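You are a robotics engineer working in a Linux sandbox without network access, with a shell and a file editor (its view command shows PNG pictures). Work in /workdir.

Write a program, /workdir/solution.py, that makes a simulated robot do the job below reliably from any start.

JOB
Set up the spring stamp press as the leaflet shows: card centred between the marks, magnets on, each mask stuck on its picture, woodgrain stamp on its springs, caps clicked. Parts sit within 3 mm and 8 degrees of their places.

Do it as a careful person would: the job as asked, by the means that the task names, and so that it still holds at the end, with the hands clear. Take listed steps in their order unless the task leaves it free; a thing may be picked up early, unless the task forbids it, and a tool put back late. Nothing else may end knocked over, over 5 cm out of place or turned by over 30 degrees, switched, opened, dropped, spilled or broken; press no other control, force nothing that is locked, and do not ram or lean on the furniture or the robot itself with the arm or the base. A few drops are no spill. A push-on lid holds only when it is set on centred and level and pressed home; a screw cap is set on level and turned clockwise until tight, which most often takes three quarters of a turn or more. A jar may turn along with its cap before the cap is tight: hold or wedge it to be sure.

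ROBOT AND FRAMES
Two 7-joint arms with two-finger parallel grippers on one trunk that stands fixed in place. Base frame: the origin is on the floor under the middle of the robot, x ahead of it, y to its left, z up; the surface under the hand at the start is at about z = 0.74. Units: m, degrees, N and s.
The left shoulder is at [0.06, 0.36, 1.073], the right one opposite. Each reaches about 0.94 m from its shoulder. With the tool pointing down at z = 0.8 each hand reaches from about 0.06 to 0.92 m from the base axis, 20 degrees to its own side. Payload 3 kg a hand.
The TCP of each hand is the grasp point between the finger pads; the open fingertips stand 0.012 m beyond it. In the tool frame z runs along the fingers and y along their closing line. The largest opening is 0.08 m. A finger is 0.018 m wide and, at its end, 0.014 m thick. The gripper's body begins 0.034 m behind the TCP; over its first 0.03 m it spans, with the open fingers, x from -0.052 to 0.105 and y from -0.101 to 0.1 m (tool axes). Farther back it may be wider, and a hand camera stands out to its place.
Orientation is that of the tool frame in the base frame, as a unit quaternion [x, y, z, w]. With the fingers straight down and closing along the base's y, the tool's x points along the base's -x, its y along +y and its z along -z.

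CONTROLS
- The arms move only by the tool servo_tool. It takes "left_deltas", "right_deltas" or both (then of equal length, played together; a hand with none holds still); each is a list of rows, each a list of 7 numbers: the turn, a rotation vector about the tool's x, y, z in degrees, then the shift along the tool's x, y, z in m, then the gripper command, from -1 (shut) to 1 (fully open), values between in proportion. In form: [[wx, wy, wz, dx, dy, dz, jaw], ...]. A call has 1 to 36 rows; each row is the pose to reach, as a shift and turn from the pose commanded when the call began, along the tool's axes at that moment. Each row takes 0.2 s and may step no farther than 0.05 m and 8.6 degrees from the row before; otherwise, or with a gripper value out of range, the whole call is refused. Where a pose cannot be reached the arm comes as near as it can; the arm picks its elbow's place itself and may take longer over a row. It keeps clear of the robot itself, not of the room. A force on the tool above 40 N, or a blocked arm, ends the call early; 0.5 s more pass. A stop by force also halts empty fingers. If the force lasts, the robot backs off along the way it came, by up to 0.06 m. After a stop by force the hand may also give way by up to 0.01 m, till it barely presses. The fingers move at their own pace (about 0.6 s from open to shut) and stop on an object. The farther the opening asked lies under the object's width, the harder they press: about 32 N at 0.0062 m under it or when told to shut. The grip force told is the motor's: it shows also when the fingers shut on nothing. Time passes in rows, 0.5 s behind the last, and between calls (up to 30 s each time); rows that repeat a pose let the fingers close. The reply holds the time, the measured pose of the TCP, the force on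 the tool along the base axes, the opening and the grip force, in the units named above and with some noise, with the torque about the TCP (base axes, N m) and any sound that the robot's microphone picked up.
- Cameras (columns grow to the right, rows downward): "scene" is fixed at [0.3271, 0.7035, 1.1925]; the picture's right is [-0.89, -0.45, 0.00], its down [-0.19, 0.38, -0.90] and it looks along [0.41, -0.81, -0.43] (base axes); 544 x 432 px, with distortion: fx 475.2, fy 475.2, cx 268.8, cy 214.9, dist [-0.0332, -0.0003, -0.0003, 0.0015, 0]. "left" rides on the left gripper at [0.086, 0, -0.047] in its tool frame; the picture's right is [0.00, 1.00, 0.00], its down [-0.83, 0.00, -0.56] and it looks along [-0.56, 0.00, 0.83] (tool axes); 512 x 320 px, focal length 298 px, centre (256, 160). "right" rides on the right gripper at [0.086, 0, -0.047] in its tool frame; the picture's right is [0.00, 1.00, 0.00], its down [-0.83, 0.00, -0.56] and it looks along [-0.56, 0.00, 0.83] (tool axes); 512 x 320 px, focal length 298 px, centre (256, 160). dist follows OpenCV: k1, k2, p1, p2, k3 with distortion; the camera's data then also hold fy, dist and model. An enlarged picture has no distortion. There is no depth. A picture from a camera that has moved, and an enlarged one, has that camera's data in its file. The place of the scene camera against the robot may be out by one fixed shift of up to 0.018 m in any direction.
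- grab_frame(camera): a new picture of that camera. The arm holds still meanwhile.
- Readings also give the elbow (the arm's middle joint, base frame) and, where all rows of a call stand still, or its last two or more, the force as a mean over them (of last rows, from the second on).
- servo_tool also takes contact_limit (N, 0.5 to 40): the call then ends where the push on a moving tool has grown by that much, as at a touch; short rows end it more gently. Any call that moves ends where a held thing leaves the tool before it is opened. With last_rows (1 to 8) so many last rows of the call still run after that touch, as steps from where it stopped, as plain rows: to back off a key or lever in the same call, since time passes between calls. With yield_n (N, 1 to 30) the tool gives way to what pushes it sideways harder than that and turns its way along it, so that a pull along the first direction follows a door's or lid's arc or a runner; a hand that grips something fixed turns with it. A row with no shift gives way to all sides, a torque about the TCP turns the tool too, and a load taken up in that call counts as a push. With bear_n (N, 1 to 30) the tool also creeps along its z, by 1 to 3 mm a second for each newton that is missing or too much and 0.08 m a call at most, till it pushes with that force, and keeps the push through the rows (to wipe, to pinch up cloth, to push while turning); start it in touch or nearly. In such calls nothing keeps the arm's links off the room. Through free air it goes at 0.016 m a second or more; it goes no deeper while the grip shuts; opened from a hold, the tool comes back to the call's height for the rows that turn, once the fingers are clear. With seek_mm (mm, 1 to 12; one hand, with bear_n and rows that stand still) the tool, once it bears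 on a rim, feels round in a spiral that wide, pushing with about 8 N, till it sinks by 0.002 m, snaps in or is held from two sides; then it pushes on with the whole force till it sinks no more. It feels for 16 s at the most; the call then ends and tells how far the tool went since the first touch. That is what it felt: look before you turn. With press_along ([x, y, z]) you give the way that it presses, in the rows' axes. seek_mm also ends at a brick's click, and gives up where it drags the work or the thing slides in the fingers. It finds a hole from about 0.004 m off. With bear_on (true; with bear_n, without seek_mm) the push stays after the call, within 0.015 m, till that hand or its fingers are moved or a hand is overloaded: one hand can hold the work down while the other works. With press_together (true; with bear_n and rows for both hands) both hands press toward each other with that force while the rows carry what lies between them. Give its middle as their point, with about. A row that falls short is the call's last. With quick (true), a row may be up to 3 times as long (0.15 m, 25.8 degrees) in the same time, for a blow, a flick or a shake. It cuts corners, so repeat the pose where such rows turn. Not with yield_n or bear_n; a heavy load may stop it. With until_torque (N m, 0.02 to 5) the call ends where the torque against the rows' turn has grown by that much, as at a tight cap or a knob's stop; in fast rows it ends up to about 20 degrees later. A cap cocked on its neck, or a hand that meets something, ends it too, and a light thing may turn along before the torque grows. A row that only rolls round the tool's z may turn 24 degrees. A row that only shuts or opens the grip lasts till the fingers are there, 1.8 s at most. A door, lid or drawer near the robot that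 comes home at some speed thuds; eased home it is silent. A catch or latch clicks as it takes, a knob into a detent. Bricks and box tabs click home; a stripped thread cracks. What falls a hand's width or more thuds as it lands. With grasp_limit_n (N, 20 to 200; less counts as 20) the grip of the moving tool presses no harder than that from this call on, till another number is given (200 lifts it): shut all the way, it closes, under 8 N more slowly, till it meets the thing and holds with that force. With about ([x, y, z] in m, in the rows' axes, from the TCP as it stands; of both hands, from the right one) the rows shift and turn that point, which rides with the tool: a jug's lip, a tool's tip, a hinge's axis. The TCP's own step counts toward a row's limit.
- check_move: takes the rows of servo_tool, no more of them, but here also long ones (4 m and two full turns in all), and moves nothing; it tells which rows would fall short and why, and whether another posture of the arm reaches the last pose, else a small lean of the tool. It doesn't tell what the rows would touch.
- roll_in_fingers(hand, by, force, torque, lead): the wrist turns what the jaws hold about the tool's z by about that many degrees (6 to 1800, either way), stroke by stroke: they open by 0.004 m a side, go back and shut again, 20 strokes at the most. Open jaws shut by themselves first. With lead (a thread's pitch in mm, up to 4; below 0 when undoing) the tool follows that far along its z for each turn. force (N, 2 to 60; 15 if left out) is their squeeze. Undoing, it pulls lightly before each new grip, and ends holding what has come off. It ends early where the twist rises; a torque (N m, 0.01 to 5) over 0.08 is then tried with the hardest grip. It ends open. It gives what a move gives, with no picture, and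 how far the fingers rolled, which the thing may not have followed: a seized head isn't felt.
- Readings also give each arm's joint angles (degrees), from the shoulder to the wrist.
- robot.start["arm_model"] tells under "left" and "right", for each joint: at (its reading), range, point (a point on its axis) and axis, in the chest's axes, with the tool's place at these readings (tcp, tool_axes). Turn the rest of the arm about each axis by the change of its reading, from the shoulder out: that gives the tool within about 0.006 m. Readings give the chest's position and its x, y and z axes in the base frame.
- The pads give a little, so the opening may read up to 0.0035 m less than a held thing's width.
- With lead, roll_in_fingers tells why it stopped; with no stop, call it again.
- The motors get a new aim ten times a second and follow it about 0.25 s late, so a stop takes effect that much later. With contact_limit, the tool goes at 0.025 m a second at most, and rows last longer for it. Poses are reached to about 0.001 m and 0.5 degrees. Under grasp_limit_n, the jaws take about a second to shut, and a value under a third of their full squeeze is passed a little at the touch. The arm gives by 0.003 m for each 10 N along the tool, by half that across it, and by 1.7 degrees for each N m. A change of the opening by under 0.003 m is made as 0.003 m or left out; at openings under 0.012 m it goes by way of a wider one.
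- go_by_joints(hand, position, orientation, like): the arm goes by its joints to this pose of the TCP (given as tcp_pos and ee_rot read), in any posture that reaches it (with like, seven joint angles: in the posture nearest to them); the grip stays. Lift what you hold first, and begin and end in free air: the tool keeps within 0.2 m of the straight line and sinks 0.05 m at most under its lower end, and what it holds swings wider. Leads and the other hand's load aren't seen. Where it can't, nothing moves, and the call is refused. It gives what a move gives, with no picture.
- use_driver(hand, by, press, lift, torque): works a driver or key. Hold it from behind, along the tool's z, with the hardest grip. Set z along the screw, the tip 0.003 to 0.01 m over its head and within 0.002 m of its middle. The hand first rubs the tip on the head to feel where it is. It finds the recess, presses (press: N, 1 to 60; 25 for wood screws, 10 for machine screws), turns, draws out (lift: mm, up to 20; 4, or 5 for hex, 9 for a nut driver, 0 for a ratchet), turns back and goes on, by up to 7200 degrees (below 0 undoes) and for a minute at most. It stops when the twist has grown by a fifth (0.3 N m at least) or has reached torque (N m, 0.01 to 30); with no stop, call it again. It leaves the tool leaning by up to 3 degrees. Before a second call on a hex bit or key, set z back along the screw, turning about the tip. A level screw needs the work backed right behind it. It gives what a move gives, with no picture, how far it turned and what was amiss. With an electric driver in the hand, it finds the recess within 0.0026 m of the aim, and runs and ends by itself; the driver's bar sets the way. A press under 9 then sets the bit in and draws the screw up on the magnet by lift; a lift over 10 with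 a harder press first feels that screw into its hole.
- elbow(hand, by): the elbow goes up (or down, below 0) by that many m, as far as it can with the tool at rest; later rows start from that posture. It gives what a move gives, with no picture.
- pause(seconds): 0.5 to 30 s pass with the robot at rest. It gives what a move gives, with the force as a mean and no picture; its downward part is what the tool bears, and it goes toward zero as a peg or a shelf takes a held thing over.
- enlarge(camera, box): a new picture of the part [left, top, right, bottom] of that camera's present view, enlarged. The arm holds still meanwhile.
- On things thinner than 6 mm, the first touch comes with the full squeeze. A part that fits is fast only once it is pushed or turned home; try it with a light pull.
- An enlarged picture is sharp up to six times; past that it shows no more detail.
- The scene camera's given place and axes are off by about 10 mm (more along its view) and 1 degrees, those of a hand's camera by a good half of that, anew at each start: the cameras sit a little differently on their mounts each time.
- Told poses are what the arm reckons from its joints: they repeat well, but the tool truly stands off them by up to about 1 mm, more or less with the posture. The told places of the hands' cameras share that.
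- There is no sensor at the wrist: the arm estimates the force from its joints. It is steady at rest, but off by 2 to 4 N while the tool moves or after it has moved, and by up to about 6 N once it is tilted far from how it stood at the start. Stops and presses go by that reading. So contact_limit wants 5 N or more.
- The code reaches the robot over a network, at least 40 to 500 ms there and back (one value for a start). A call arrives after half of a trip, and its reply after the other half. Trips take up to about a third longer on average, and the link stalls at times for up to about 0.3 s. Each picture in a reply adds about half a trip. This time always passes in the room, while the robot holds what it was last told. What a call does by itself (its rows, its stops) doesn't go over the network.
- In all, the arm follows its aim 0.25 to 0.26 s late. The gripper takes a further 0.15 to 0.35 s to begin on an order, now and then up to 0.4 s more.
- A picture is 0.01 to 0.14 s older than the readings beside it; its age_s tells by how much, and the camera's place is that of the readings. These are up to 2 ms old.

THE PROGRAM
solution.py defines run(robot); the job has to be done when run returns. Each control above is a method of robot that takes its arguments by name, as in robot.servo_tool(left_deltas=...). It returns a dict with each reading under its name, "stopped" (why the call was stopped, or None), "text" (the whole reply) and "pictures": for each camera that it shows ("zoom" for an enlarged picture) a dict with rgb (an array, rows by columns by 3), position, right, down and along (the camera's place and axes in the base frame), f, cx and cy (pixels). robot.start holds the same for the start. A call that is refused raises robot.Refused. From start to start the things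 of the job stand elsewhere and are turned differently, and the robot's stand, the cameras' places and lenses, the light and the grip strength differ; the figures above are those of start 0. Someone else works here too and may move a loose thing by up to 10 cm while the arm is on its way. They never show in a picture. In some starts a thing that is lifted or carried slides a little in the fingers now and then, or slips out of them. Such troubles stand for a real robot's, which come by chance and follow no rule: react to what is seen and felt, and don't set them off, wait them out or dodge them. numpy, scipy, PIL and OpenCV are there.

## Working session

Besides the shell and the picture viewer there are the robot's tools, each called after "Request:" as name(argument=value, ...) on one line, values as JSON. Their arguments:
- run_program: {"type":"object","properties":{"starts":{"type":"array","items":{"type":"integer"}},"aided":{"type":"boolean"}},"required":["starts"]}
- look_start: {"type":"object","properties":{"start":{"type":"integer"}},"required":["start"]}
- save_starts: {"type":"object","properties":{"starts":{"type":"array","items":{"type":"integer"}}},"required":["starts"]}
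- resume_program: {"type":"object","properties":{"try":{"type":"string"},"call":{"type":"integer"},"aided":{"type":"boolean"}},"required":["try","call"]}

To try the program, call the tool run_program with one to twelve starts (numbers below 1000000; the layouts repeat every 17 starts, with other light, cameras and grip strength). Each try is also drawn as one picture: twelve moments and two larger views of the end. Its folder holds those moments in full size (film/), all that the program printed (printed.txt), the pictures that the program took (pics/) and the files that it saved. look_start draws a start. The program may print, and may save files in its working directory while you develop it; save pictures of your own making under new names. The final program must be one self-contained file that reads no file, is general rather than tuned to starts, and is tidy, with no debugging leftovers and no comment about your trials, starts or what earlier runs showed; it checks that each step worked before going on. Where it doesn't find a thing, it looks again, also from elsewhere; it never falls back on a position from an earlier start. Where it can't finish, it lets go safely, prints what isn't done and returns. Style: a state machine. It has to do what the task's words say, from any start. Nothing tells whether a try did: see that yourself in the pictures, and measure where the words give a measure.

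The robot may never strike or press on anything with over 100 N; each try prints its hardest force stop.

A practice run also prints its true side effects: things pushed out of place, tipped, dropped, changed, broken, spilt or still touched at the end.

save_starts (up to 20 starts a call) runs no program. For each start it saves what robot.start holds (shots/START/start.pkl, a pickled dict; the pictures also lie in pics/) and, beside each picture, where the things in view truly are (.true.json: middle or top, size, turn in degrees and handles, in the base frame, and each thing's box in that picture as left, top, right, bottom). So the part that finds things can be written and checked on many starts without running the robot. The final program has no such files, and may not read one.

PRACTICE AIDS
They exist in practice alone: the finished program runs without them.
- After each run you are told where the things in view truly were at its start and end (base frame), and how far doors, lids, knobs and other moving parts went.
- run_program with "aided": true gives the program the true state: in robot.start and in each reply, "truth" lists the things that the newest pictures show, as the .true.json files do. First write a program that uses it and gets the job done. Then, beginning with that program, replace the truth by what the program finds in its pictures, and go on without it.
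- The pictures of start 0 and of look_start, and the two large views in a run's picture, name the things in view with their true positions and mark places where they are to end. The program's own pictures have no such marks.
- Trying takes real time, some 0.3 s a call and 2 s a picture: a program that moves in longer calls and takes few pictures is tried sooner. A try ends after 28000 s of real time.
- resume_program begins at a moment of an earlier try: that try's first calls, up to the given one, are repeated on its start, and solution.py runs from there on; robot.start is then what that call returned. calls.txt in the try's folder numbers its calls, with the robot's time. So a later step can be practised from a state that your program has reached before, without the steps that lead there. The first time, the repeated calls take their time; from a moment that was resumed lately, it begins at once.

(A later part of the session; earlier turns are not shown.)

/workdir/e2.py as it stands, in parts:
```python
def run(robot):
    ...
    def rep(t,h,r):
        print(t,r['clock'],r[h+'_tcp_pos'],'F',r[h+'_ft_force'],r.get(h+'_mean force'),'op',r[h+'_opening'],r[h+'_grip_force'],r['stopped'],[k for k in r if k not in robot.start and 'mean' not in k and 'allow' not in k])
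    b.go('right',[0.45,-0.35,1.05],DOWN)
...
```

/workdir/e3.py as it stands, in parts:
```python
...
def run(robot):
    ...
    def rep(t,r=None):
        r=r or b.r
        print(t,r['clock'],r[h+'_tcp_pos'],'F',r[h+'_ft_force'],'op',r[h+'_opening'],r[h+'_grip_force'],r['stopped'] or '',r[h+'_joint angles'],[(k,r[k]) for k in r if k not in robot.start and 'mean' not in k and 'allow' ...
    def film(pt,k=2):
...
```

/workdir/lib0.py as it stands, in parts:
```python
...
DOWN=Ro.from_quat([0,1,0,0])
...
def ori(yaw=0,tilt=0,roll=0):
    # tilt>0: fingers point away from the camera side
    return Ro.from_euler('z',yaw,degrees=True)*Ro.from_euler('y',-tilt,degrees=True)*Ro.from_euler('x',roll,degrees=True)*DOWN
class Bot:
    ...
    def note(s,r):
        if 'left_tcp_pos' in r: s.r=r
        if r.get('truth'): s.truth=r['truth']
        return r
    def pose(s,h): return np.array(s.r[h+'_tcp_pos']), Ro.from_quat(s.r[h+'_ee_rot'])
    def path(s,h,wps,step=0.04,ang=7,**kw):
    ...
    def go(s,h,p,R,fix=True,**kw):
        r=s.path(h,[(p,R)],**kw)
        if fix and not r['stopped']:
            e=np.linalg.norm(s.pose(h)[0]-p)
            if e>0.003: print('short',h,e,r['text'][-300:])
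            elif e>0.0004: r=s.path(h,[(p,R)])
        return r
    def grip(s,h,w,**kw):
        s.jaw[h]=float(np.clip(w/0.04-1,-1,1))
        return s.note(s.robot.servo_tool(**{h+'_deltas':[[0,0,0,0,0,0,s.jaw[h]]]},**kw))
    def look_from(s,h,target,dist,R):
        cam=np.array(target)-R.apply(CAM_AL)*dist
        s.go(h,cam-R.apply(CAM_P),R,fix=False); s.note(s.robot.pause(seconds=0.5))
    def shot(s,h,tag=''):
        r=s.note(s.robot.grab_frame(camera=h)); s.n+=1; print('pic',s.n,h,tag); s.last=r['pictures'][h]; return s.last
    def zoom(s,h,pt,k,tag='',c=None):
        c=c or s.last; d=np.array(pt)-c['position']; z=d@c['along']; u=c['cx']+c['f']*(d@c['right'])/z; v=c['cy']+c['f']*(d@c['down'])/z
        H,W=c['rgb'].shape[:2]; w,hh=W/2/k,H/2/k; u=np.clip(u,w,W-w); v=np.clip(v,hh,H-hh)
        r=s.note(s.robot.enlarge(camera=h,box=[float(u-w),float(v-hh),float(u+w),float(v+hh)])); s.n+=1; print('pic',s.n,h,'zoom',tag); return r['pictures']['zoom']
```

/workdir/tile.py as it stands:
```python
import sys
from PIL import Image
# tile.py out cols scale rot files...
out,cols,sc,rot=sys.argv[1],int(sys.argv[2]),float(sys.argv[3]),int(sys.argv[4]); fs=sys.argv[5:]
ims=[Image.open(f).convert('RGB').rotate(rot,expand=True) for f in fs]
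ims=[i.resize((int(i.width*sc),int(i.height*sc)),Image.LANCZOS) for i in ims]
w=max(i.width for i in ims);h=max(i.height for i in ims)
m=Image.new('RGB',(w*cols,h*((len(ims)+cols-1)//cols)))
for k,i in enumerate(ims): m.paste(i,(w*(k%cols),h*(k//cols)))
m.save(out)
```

Request:
run_program(starts=[6], aided=true)

```text
start 6: the program ran to its end; ended at 53 s after 40 calls; force stops 0; side effects: none; picture: runs/007_start6/film.png
truly, at the start (base frame, m): spring stamp press middle [0.566, -0.064, 0.773], turned -84.0 degrees; stamped card panel middle [0.522, 0.169, 0.764], turned -94.0 degrees; blue maple mask middle [0.706, 0.092, 0.756], turned -117.0 degrees; blue birch mask middle [0.722, 0.187, 0.756], turned -72.0 degrees; blue beech mask middle [0.71, 0.14, 0.756], turned -87.0 degrees; blue large acorn mask middle [0.661, 0.174, 0.756], turned -112.0 degrees; blue small acorn mask middle [0.657, 0.1, 0.755], turned 130.0 degrees; woodgrain stamp bar middle [0.448, -0.3, 0.762], turned 7.0 degrees; coil spring middle [0.629, -0.338, 0.764], turned 71.0 degrees; red knob magnet middle [0.506, -0.327, 0.758], turned -89.0 degrees; coil spring middle [0.617, -0.378, 0.764], turned -89.0 degrees; red knob magnet middle [0.507, -0.381, 0.758], turned -89.0 degrees; yellow post cap middle [0.561, -0.325, 0.757], turned -89.0 degrees; yellow post cap middle [0.578, -0.38, 0.757], turned 168.0 degrees; stamp rest middle [0.574, -0.227, 0.75], turned -89.0 degrees; green beech leaf cut-out middle [0.675, 0.292, 0.787], turned -90.0 degrees
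truly, at the end (base frame, m): spring stamp press middle [0.566, -0.064, 0.773], turned -84.0 degrees; stamped card panel middle [0.574, -0.064, 0.756], turned -81.0 degrees; blue maple mask middle [0.706, 0.092, 0.756], turned -117.0 degrees; blue birch mask middle [0.722, 0.187, 0.756], turned -72.0 degrees; blue beech mask middle [0.71, 0.14, 0.756], turned -87.0 degrees; blue large acorn mask middle [0.661, 0.174, 0.756], turned -112.0 degrees; blue small acorn mask middle [0.657, 0.1, 0.755], turned 130.0 degrees; woodgrain stamp bar middle [0.448, -0.3, 0.762], turned 7.0 degrees; coil spring middle [0.629, -0.338, 0.764], turned 71.0 degrees; red knob magnet middle [0.506, -0.327, 0.758], turned -89.0 degrees; coil spring middle [0.617, -0.378, 0.764], turned -89.0 degrees; red knob magnet middle [0.507, -0.381, 0.758], turned -89.0 degrees; yellow post cap middle [0.561, -0.325, 0.757], turned -89.0 degrees; yellow post cap middle [0.578, -0.38, 0.757], turned 168.0 degrees; peg board middle [0.562, -0.352, 0.75], turned -89.0 degrees; stamp rest middle [0.574, -0.227, 0.75], turned -89.0 degrees
2, -131.9, 24.7, 58.2] []
pic 3 right zoom 
    [('stamped card panel', [0.525, 0.168, 0.766], -94.0, 2), ('card rest', [0.533, 0.168, 0.752], -94.0, 0)]
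arc 23.8 [0.4546, 0.1332, 0.7872] F [-0.2, 1.1, 5.7] op 0.0078 35.8  [9.5, 21.2, 20.1, 144.2, -137.3, 32.0, 65.8] []
pic 4 right zoom 
    [('stamped card panel', [0.524, 0.169, 0.772], -94.0, 10), ('card rest', [0.532, 0.168, 0.752], -94.0, 0)]
arc 25.7 [0.4575, 0.1333, 0.8058] F [0.7, -0.3, 4.0] op 0.0029 35.9  [10.9, 18.2, 21.7, 148.3, -140.6, 42.1, 71.4] []
pic 5 right zoom 
    [('stamped card panel', [0.525, 0.169, 0.78], -94.0, 20), ('card rest', [0.532, 0.168, 0.752], -94.0, 0)]
arc 27.7 [0.4637, 0.133, 0.8216] F [-0.4, -0.9, 1.3] op 0.0 34.3  [12.7, 17.0, 22.5, 151.1, -142.1, 52.1, 74.5] []
pic 6 right zoom 
    [('stamped card panel', [0.528, 0.169, 0.787], -94.0, 30), ('card rest', [0.53, 0.169, 0.752], -95.0, 0)]
up 29.7 [0.4643, 0.1328, 0.8829] F [0.2, -1.1, 2.3] op 0.0 34.5  [11.7, 4.6, 23.2, 153.2, -137.6, 42.4, 70.8] []
pic 7 right zoom 
    [('stamped card panel', [0.528, 0.168, 0.847], -94.0, 30), ('card rest', [0.53, 0.169, 0.752], -95.0, 0)]
pic 8 right 
foot 41.5 [0.5404, -0.1069, 0.8548] F [-1.1, -1.3, 3.5] op 0.0 34.0  [25.7, 36.7, 26.1, 108.9, -90.9, 46.7, 33.0] []
pic 9 right zoom 
    [('stamped card panel', [0.586, -0.062, 0.805], -84.0, 44), ('card rest', [0.53, 0.169, 0.752], -95.0, 0)]
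open 43.1 [0.5402, -0.1068, 0.8542] F [0.9, -1.2, 0.5] op 0.03 0.0  [25.8, 36.8, 26.0, 108.8, -91.0, 46.8, 33.0] []
pic 10 right zoom 
    [('stamped card panel', [0.582, -0.062, 0.799], -83.0, 38), ('card rest', [0.53, 0.169, 0.752], -95.0, 0)]
down 45.6 [0.52, -0.1085, 0.8125] F [0.0, -1.0, 0.9] op 0.03 0.1  [23.2, 41.1, 27.9, 108.0, -83.8, 42.3, 27.4] []
pic 11 right zoom 
    [('stamped card panel', [0.575, -0.063, 0.776], -82.0, 16), ('card rest', [0.53, 0.169, 0.752], -95.0, 0)]
down 48.2 [0.5136, -0.1096, 0.7804] F [0.7, -1.1, 4.4] op 0.0295 0.1  [21.2, 45.6, 29.0, 105.9, -78.6, 39.8, 21.6] []
pic 12 right zoom 
    [('stamped card panel', [0.574, -0.064, 0.756], -81.0, 0), ('card rest', [0.53, 0.169, 0.752], -95.0, 0)]
back 50.6 [0.5012, -0.1111, 0.7798] F [-0.1, 0.5, 1.1] op 0.03 0.1  [21.9, 44.9, 29.1, 107.2, -78.9, 40.0, 23.1] []
pic 13 right zoom 
    [('stamped card panel', [0.574, -0.064, 0.756], -81.0, 0), ('card rest', [0.53, 0.169, 0.752], -95.0, 0)]
pic 14 right zoom 
    [('stamped card panel', [0.574, -0.064, 0.756], -81.0, 0), ('card rest', [0.53, 0.169, 0.752], -95.0, 0)]
```

```bash
cd /workdir && d=$(ls -d runs/*|tail -1); grep -v '^pic' $d/printed.txt | head -14 | cut -c1-250; python3 tile.py v/a.png 3 1 180 $(ls $d/pics/*zoom.png | grep -v /000_)
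```

```text
[ 0.8362 -0.0643  0.5446]
pre 13.3 [0.4371, 0.135, 0.7996] F [-0.3, -0.1, 1.5] op 0.0301 0.0  [9.8, 18.0, 17.5, 144.3, -127.8, 20.6, 55.6] []
at 15.9 [0.4571, 0.1337, 0.7706] F [0.0, -0.2, 1.5] op 0.0301 0.0  [9.4, 24.8, 17.3, 139.8, -131.1, 23.5, 57.0] []
    [('stamped card panel', [0.522, 0.169, 0.764], -94.0, 0), ('card rest', [0.532, 0.168, 0.752], -94.0, 0)]
shut 21.8 [0.4579, 0.1329, 0.7731] F [-0.9, -0.6, 7.6] op 0.0139 36.1  [9.4, 24.4, 17.7, 140.2, -131.9, 24.7, 58.2] []
    [('stamped card panel', [0.525, 0.168, 0.766], -94.0, 2), ('card rest', [0.533, 0.168, 0.752], -94.0, 0)]
arc 23.8 [0.4546, 0.1332, 0.7872] F [-0.2, 1.1, 5.7] op 0.0078 35.8  [9.5, 21.2, 20.1, 144.2, -137.3, 32.0, 65.8] []
    [('stamped card panel', [0.524, 0.169, 0.772], -94.0, 10), ('card rest', [0.532, 0.168, 0.752], -94.0, 0)]
arc 25.7 [0.4575, 0.1333, 0.8058] F [0.7, -0.3, 4.0] op 0.0029 35.9  [10.9, 18.2, 21.7, 148.3, -140.6, 42.1, 71.4] []
    [('stamped card panel', [0.525, 0.169, 0.78], -94.0, 20), ('card rest', [0.532, 0.168, 0.752], -94.0, 0)]
arc 27.7 [0.4637, 0.133, 0.8216] F [-0.4, -0.9, 1.3] op 0.0 34.3  [12.7, 17.0, 22.5, 151.1, -142.1, 52.1, 74.5] []
    [('stamped card panel', [0.528, 0.169, 0.787], -94.0, 30), ('card rest', [0.53, 0.169, 0.752], -95.0, 0)]
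up 29.7 [0.4643, 0.1328, 0.8829] F [0.2, -1.1, 2.3] op 0.0 34.5  [11.7, 4.6, 23.2, 153.2, -137.6, 42.4, 70.8] []
    [('stamped card panel', [0.528, 0.168, 0.847], -94.0, 30), ('card rest', [0.53, 0.169, 0.752], -95.0, 0)]
```

View /workdir/v/a.png

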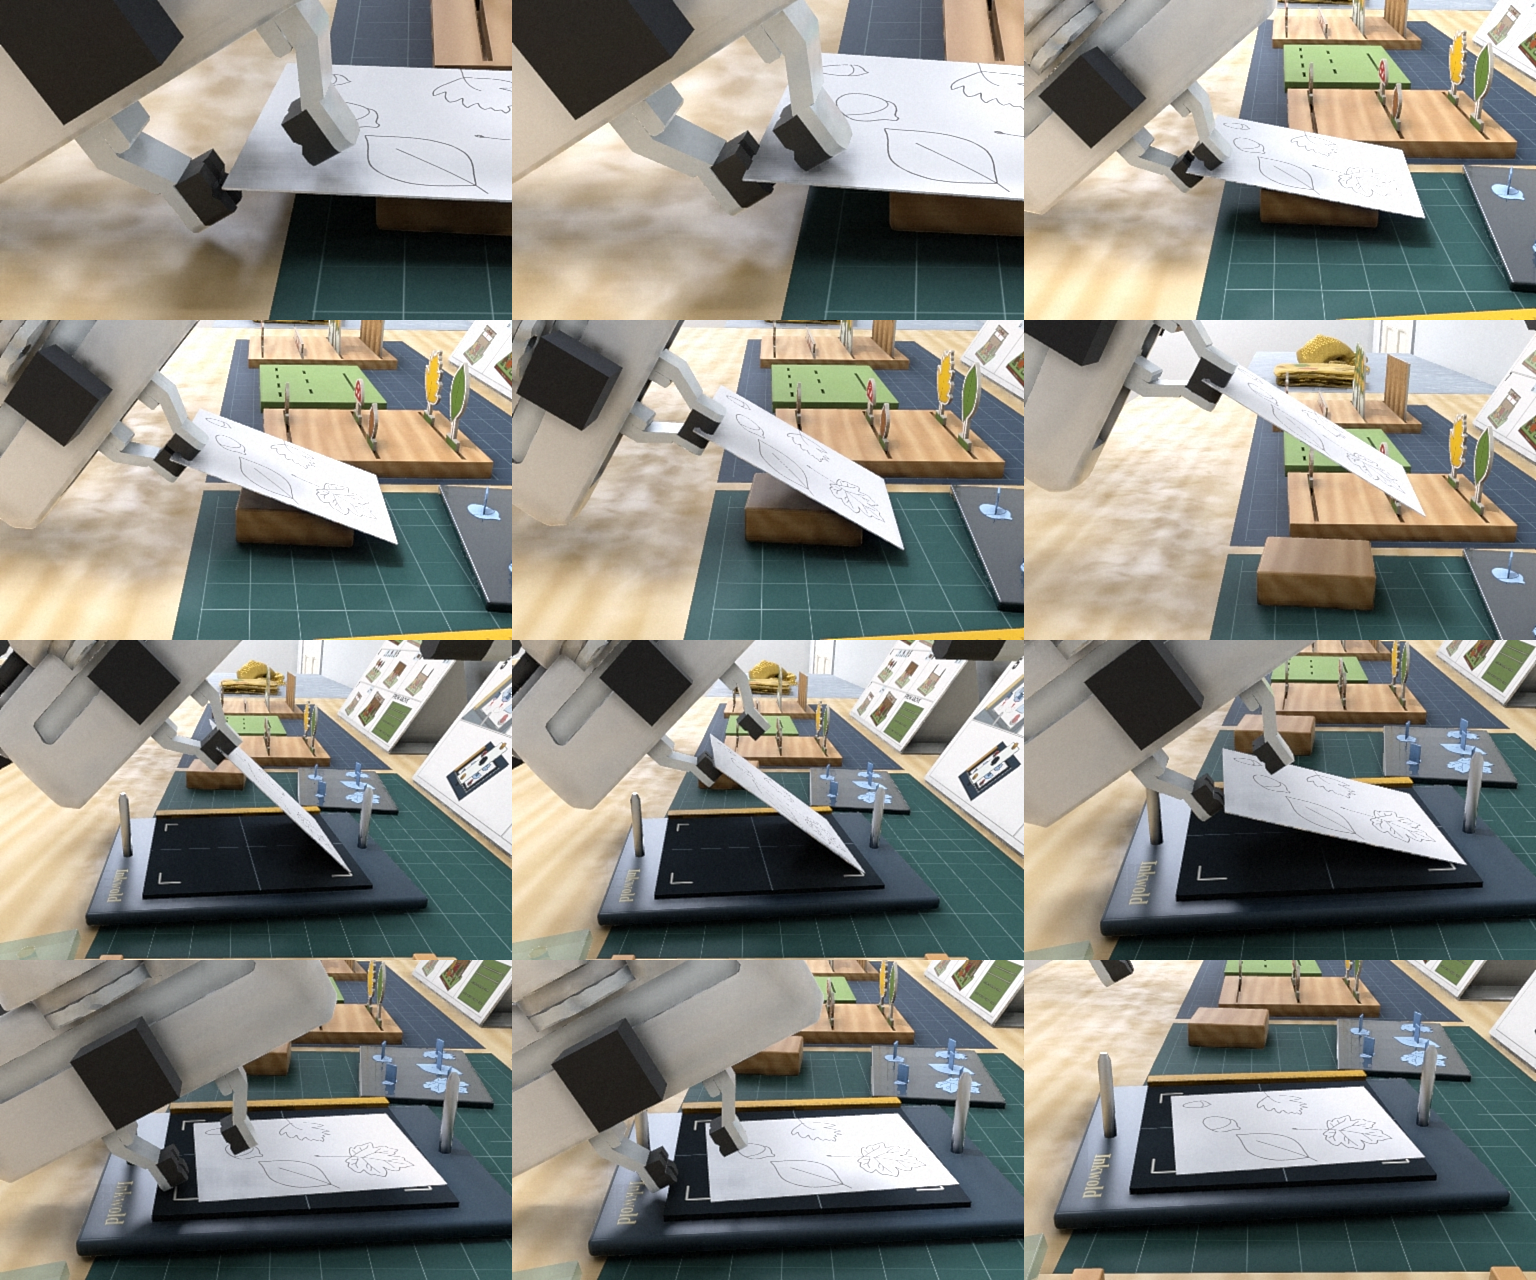

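```bash
cd /workdir
cat > e4.py <<'E'
Z=np.array([0,0,1.])
def axes(yaw):
    a=np.radians(yaw); return np.array([np.cos(a),np.sin(a),0]),np.array([-np.sin(a),np.cos(a),0])
def run(robot):
    b=Bot(robot); b.jaw['left']=-.25
    def rep(h,t,r=None):
        r=r or b.r
        print(t,r[h+'_tcp_pos'],'F',r.get(h+'_mean force',r[h+'_ft_force']),'op',r[h+'_opening'],r[h+'_grip_force'],(r['stopped'] or '')[:70],[(k,r[k]) for k in r if not k.startswith(('left','right','chest','stopped','text','clock','pictures','truth'))])
    def tr(*n): print('   ',[(t['name'],t['centre'],t['yaw'],t['tilt']) for t in b.truth if any(k in t['name'] for k in n)])
    def dz(h,d,n=3):
        R=b.pose(h)[1]; return b.note(robot.servo_tool(**{h+'_deltas':[[0,0,0]+[float(v) for v in R.inv().apply([0,0,d])]+[b.jaw[h]]]*n}))
    C=np.array([.5655,-.0642,.756]); X,Y=axes(-84.4)
    h='left'; b.grip(h,0)
    c=np.array([.574,-.064,.756]); b.go(h,c+Z*.1,ori(9)); b.go(h,c+Z*.02,ori(9))
    r=b.path(h,[(c+Z*.008,ori(9))],step=.002,contact_limit=5); rep(h,'touch')
    dz(h,-.002); rep(h,'press')
    R=b.pose(h)[1]; d=R.inv().apply(C-c)
    b.note(robot.servo_tool(left_deltas=[[0,0,3.4*k/8]+[float(v) for v in d*k/8]+[-1] for k in range(1,9)])); rep(h,'drag')
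    dz(h,.02); b.go(h,[.45,.3,1.0],DOWN); b.zoom('right',C,2,c=b.shot('right')); tr('card','press')
    h='right'
    for p,q in (([.5062,-.3272],(-.042,.055)),([.507,-.381],(.042,-.055))):
        b.go(h,p+[.86],DOWN); b.grip(h,.03); b.go(h,p+[.768],DOWN,step=.015); b.grip(h,0,grasp_limit_n=20); rep(h,'mag grip')
        b.go(h,p+[.86],DOWN,step=.015); rep(h,'lifted'); b.shot(h)
        t=C+X*q[0]+Y*q[1]; b.go(h,t+Z*.1,DOWN); b.go(h,t+Z*.028,DOWN,step=.015); rep(h,'above')
        b.path(h,[(t+Z*.016,DOWN)],step=.002,contact_limit=6); rep(h,'set'); b.grip(h,.03); rep(h,'open'); b.go(h,t+Z*.1,DOWN); b.shot(h); tr('magnet','card')
    b.look_from('right',[0.6,0.0,0.77],.36,ori(90,30)); b.shot('right')
    h='left'
    for p,yaw,q,tilt in (([.7099,.1401],-87.5,(.029,-.014),0),([.7055,.0923],-117,(.017,.04),15)):
        R=ori(yaw+90,tilt); b.go(h,p+[.86],R); b.grip(h,.022); b.go(h,p+[.7635],R,step=.015); rep(h,'at'); b.grip(h,0,grasp_limit_n=20); rep(h,'mask grip'); b.shot(h)
        dz(h,.002); rep(h,'lift 2'); dz(h,.003); rep(h,'lift 5')
        b.go(h,p+[.86],R,step=.015); rep(h,'lifted'); b.shot(h); tr('maple mask','beech mask','tile')
        R=ori(5.6,tilt); t=C+X*q[0]+Y*q[1]; b.go(h,t+Z*.11,R); b.go(h,t+Z*.024,R,step=.015); rep(h,'above')
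        b.path(h,[(t+Z*.012,R)],step=.002,contact_limit=6); rep(h,'set'); b.zoom('right',t,4); dz(h,-.002); rep(h,'press'); dz(h,-.002); rep(h,'press');dz(h,.004); rep(h,'back')
        dz(h,.001);rep(h,'pull');dz(h,.001);rep(h,'pull'); b.zoom('right',t,4); tr('maple mask','beech mask','card'); dz(h,-.002)
        b.grip(h,.022); rep(h,'open'); b.go(h,t+Z*.11,R); b.shot(h); tr('maple mask','beech mask','card')
    b.go(h,[.45,.3,1.0],DOWN)
E
cat lib0.py e4.py > solution.py; tail -1 runs/007_start6/calls.txt
```

```text
40 53.2 s enlarge
```

Request:
resume_program(try="007_start6", call=40, aided=true)

```text
start 6: the program ran to its end; ended at 200 s after 111 calls; force stops 0; side effects: none; picture: runs/008_start6/film.png
truly, at the start (base frame, m): spring stamp press middle [0.566, -0.064, 0.773], turned -84.0 degrees; stamped card panel middle [0.522, 0.169, 0.764], turned -94.0 degrees; blue maple mask middle [0.706, 0.092, 0.756], turned -117.0 degrees; blue birch mask middle [0.722, 0.187, 0.756], turned -72.0 degrees; blue beech mask middle [0.71, 0.14, 0.756], turned -87.0 degrees; blue large acorn mask middle [0.661, 0.174, 0.756], turned -112.0 degrees; blue small acorn mask middle [0.657, 0.1, 0.755], turned 130.0 degrees; woodgrain stamp bar middle [0.448, -0.3, 0.762], turned 7.0 degrees; coil spring middle [0.629, -0.338, 0.764], turned 71.0 degrees; red knob magnet middle [0.506, -0.327, 0.758], turned -89.0 degrees; coil spring middle [0.617, -0.378, 0.764], turned -89.0 degrees; red knob magnet middle [0.507, -0.381, 0.758], turned -89.0 degrees; yellow post cap middle [0.561, -0.325, 0.757], turned -89.0 degrees; yellow post cap middle [0.578, -0.38, 0.757], turned 168.0 degrees; stamp rest middle [0.574, -0.227, 0.75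], turned -89.0 degrees; green beech leaf cut-out middle [0.675, 0.292, 0.787], turned -90.0 degrees
truly, at the end (base frame, m): spring stamp press middle [0.567, -0.062, 0.773], turned -84.0 degrees; stamped card panel middle [0.569, -0.064, 0.756], turned -82.0 degrees; blue maple mask middle [0.608, -0.078, 0.765], turned -84.0 degrees; blue birch mask middle [0.722, 0.187, 0.756], turned -72.0 degrees; blue beech mask middle [0.554, -0.095, 0.765], turned -84.0 degrees; blue large acorn mask middle [0.661, 0.174, 0.756], turned -112.0 degrees; blue small acorn mask middle [0.657, 0.1, 0.755], turned 130.0 degrees; woodgrain stamp bar middle [0.448, -0.3, 0.762], turned 7.0 degrees; red knob magnet middle [0.615, -0.016, 0.767], turned -89.0 degrees; red knob magnet middle [0.514, -0.111, 0.767], turned -88.0 degrees; stamp rest middle [0.574, -0.227, 0.75], turned -89.0 degrees; peg board middle [0.562, -0.352, 0.75], turned -89.0 degrees; acorn cut-out middle [0.535, 0.368, 0.769], turned -90.0 degrees; acorn cut-out middle [0.605, 0.292, 0.769], turned -90.0 degrees; toadstool cut-out middle [0.605, 0.368, 0.771], turned -90.0 degrees; card rest middle [0.53, 0.169, 0.752], turned -95.0 degrees
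18 20.4  []
press [0.5547, -0.095, 0.7731] F [-2.66, 2.46, 8.1] op 0.0118 20.3  []
back [0.5536, -0.0949, 0.773] F [-1.27, 0.62, 0.98] op 0.0118 20.0  []
pull [0.5537, -0.0949, 0.7741] F [-1.11, 0.01, 0.47] op 0.0115 18.4  []
pull [0.5537, -0.0949, 0.7751] F [-1.15, -0.02, 0.29] op 0.0115 18.9  []
pic 11 right zoom 
    [('stamped card panel', [0.569, -0.064, 0.756], -82.0, 0), ('blue maple mask', [0.706, 0.092, 0.756], -117.0, 0), ('blue beech mask', [0.554, -0.095, 0.767], -84.0, 0)]
open [0.5539, -0.0951, 0.7731] F [0.05, 0.05, 0.71] op 0.0218 0.0  []
pic 12 left 
    [('stamped card panel', [0.569, -0.064, 0.756], -82.0, 0), ('blue maple mask', [0.706, 0.092, 0.756], -117.0, 0), ('blue beech mask', [0.554, -0.095, 0.765], -84.0, 0)]
at [0.7052, 0.0925, 0.7623] F [-0.2, -0.4, 0.0] op 0.0218 0.0  []
mask grip [0.7054, 0.0926, 0.7624] F [-0.02, -0.15, -0.24] op 0.0116 15.3  []
pic 13 left 
lift 2 [0.7053, 0.0925, 0.7646] F [-0.44, 0.56, -0.44] op 0.0116 15.8  []
lift 5 [0.7053, 0.0924, 0.7674] F [-0.5, 0.59, 0.16] op 0.0115 21.0  []
lifted [0.7058, 0.0922, 0.8599] F [-0.5, 0.0, 0.7] op 0.0115 21.2  []
pic 14 left 
    [('blue maple mask', [0.706, 0.092, 0.853], -117.0, 0), ('blue beech mask', [0.554, -0.095, 0.765], -84.0, 0), ('black mask tile', [0.689, 0.139, 0.743], -97.0, 0)]
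above [0.6067, -0.077, 0.7795] F [-1.3, 0.4, -1.0] op 0.0115 21.0  []
STOP stopped in row 6 (left hand): the force on the tool changed by as much as was asked; the commanded pose now lies on the row's line, as far along as the tool got
set [0.6066, -0.0786, 0.7719] F [-0.9, 0.1, 1.7] op 0.0118 22.4 stopped in row 6 (left hand): the force on the tool changed by as much []
pic 15 right zoom 
press [0.6071, -0.0782, 0.772] F [-1.64, 1.61, 5.09] op 0.0118 21.9  []
press [0.6071, -0.0783, 0.772] F [-2.77, 2.64, 8.89] op 0.0118 22.2  []
back [0.6072, -0.0783, 0.772] F [-0.48, 0.55, 1.58] op 0.0118 21.7  []
pull [0.6071, -0.0783, 0.7731] F [-0.73, 0.71, 0.53] op 0.0115 21.3  []
pull [0.6071, -0.0781, 0.774] F [-0.66, 1.23, 0.61] op 0.0115 21.3  []
pic 16 right zoom 
    [('stamped card panel', [0.569, -0.064, 0.756], -82.0, 0), ('blue maple mask', [0.608, -0.078, 0.767], -84.0, 0), ('blue beech mask', [0.554, -0.095, 0.765], -84.0, 0)]
open [0.607, -0.0782, 0.7718] F [-0.7, 1.73, 0.83] op 0.0218 0.1  []
pic 17 left 
    [('stamped card panel', [0.569, -0.064, 0.756], -82.0, 0), ('blue maple mask', [0.608, -0.078, 0.765], -84.0, 0), ('blue beech mask', [0.554, -0.095, 0.765], -84.0, 0)]
```

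```bash
cd /workdir; ls; cat lib0.py
```

```text
cal6.pkl
card.npy
dev.py
e1.py
e2.py
e3.py
e4.py
lib0.py
m1.py
m2.py
m3.py
m4.py
m5.py
masks.pkl
outl.pkl
pics
runs
shots
solution.py
start0
tile.py
v
import numpy as np, pickle, time
from scipy.spatial.transform import Rotation as Ro
np.set_printoptions(precision=4,suppress=True,linewidth=200)
DOWN=Ro.from_quat([0,1,0,0])
CAM_P=np.array([0.086,0,-0.047]); CAM_AL=np.array([-0.5622,0,0.827])
def ori(yaw=0,tilt=0,roll=0):
    # tilt>0: fingers point away from the camera side
    return Ro.from_euler('z',yaw,degrees=True)*Ro.from_euler('y',-tilt,degrees=True)*Ro.from_euler('x',roll,degrees=True)*DOWN
class Bot:
    def __init__(s,robot):
        s.robot=robot; s.r=robot.start; s.jaw={'left':1,'right':1}; s.truth={}; s.note(robot.start); s.n=0
    def note(s,r):
        if 'left_tcp_pos' in r: s.r=r
        if r.get('truth'): s.truth=r['truth']
        return r
    def pose(s,h): return np.array(s.r[h+'_tcp_pos']), Ro.from_quat(s.r[h+'_ee_rot'])
    def path(s,h,wps,step=0.04,ang=7,**kw):
        p0,R0=s.pose(h); rows=[]; p,R=p0,R0
        for wp in wps:
            p1,R1=np.array(wp[0],float),wp[1]; jaw=wp[2] if len(wp)>2 else s.jaw[h]; s.jaw[h]=jaw
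            w=(R.inv()*R1).as_rotvec()
            n=int(max(1,np.ceil(np.linalg.norm(p1-p)/step),np.ceil(np.degrees(np.linalg.norm(w))/ang)))
            for k in range(1,n+1):
                rows.append((p+(p1-p)*k/n,R*Ro.from_rotvec(w*k/n),jaw))
            p,R=p1,R1
        while rows:
            part,rows=rows[:24],rows[24:]
            d=[[float(x) for x in list((R0.inv()*R).as_rotvec(degrees=True))+list(R0.inv().apply(p-p0))+[j]] for p,R,j in part]
            r=s.note(s.robot.servo_tool(**{h+'_deltas':d},**kw))
            if r['stopped']: print('STOP',r['stopped']); return r
            p0,R0=part[-1][:2]
        return r
    def go(s,h,p,R,fix=True,**kw):
        r=s.path(h,[(p,R)],**kw)
        if fix and not r['stopped']:
            e=np.linalg.norm(s.pose(h)[0]-p)
            if e>0.003: print('short',h,e,r['text'][-300:])
            elif e>0.0004: r=s.path(h,[(p,R)])
        return r
    def grip(s,h,w,**kw):
        s.jaw[h]=float(np.clip(w/0.04-1,-1,1))
        return s.note(s.robot.servo_tool(**{h+'_deltas':[[0,0,0,0,0,0,s.jaw[h]]]},**kw))
    def look_from(s,h,target,dist,R):
        cam=np.array(target)-R.apply(CAM_AL)*dist
        s.go(h,cam-R.apply(CAM_P),R,fix=False); s.note(s.robot.pause(seconds=0.5))
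    def shot(s,h,tag=''):
        r=s.note(s.robot.grab_frame(camera=h)); s.n+=1; print('pic',s.n,h,tag); s.last=r['pictures'][h]; return s.last
    def zoom(s,h,pt,k,tag='',c=None):
        c=c or s.last; d=np.array(pt)-c['position']; z=d@c['along']; u=c['cx']+c['f']*(d@c['right'])/z; v=c['cy']+c['f']*(d@c['down'])/z
        H,W=c['rgb'].shape[:2]; w,hh=W/2/k,H/2/k; u=np.clip(u,w,W-w); v=np.clip(v,hh,H-hh)
        r=s.note(s.robot.enlarge(camera=h,box=[float(u-w),float(v-hh),float(u+w),float(v+hh)])); s.n+=1; print('pic',s.n,h,'zoom',tag); return r['pictures']['zoom']
```

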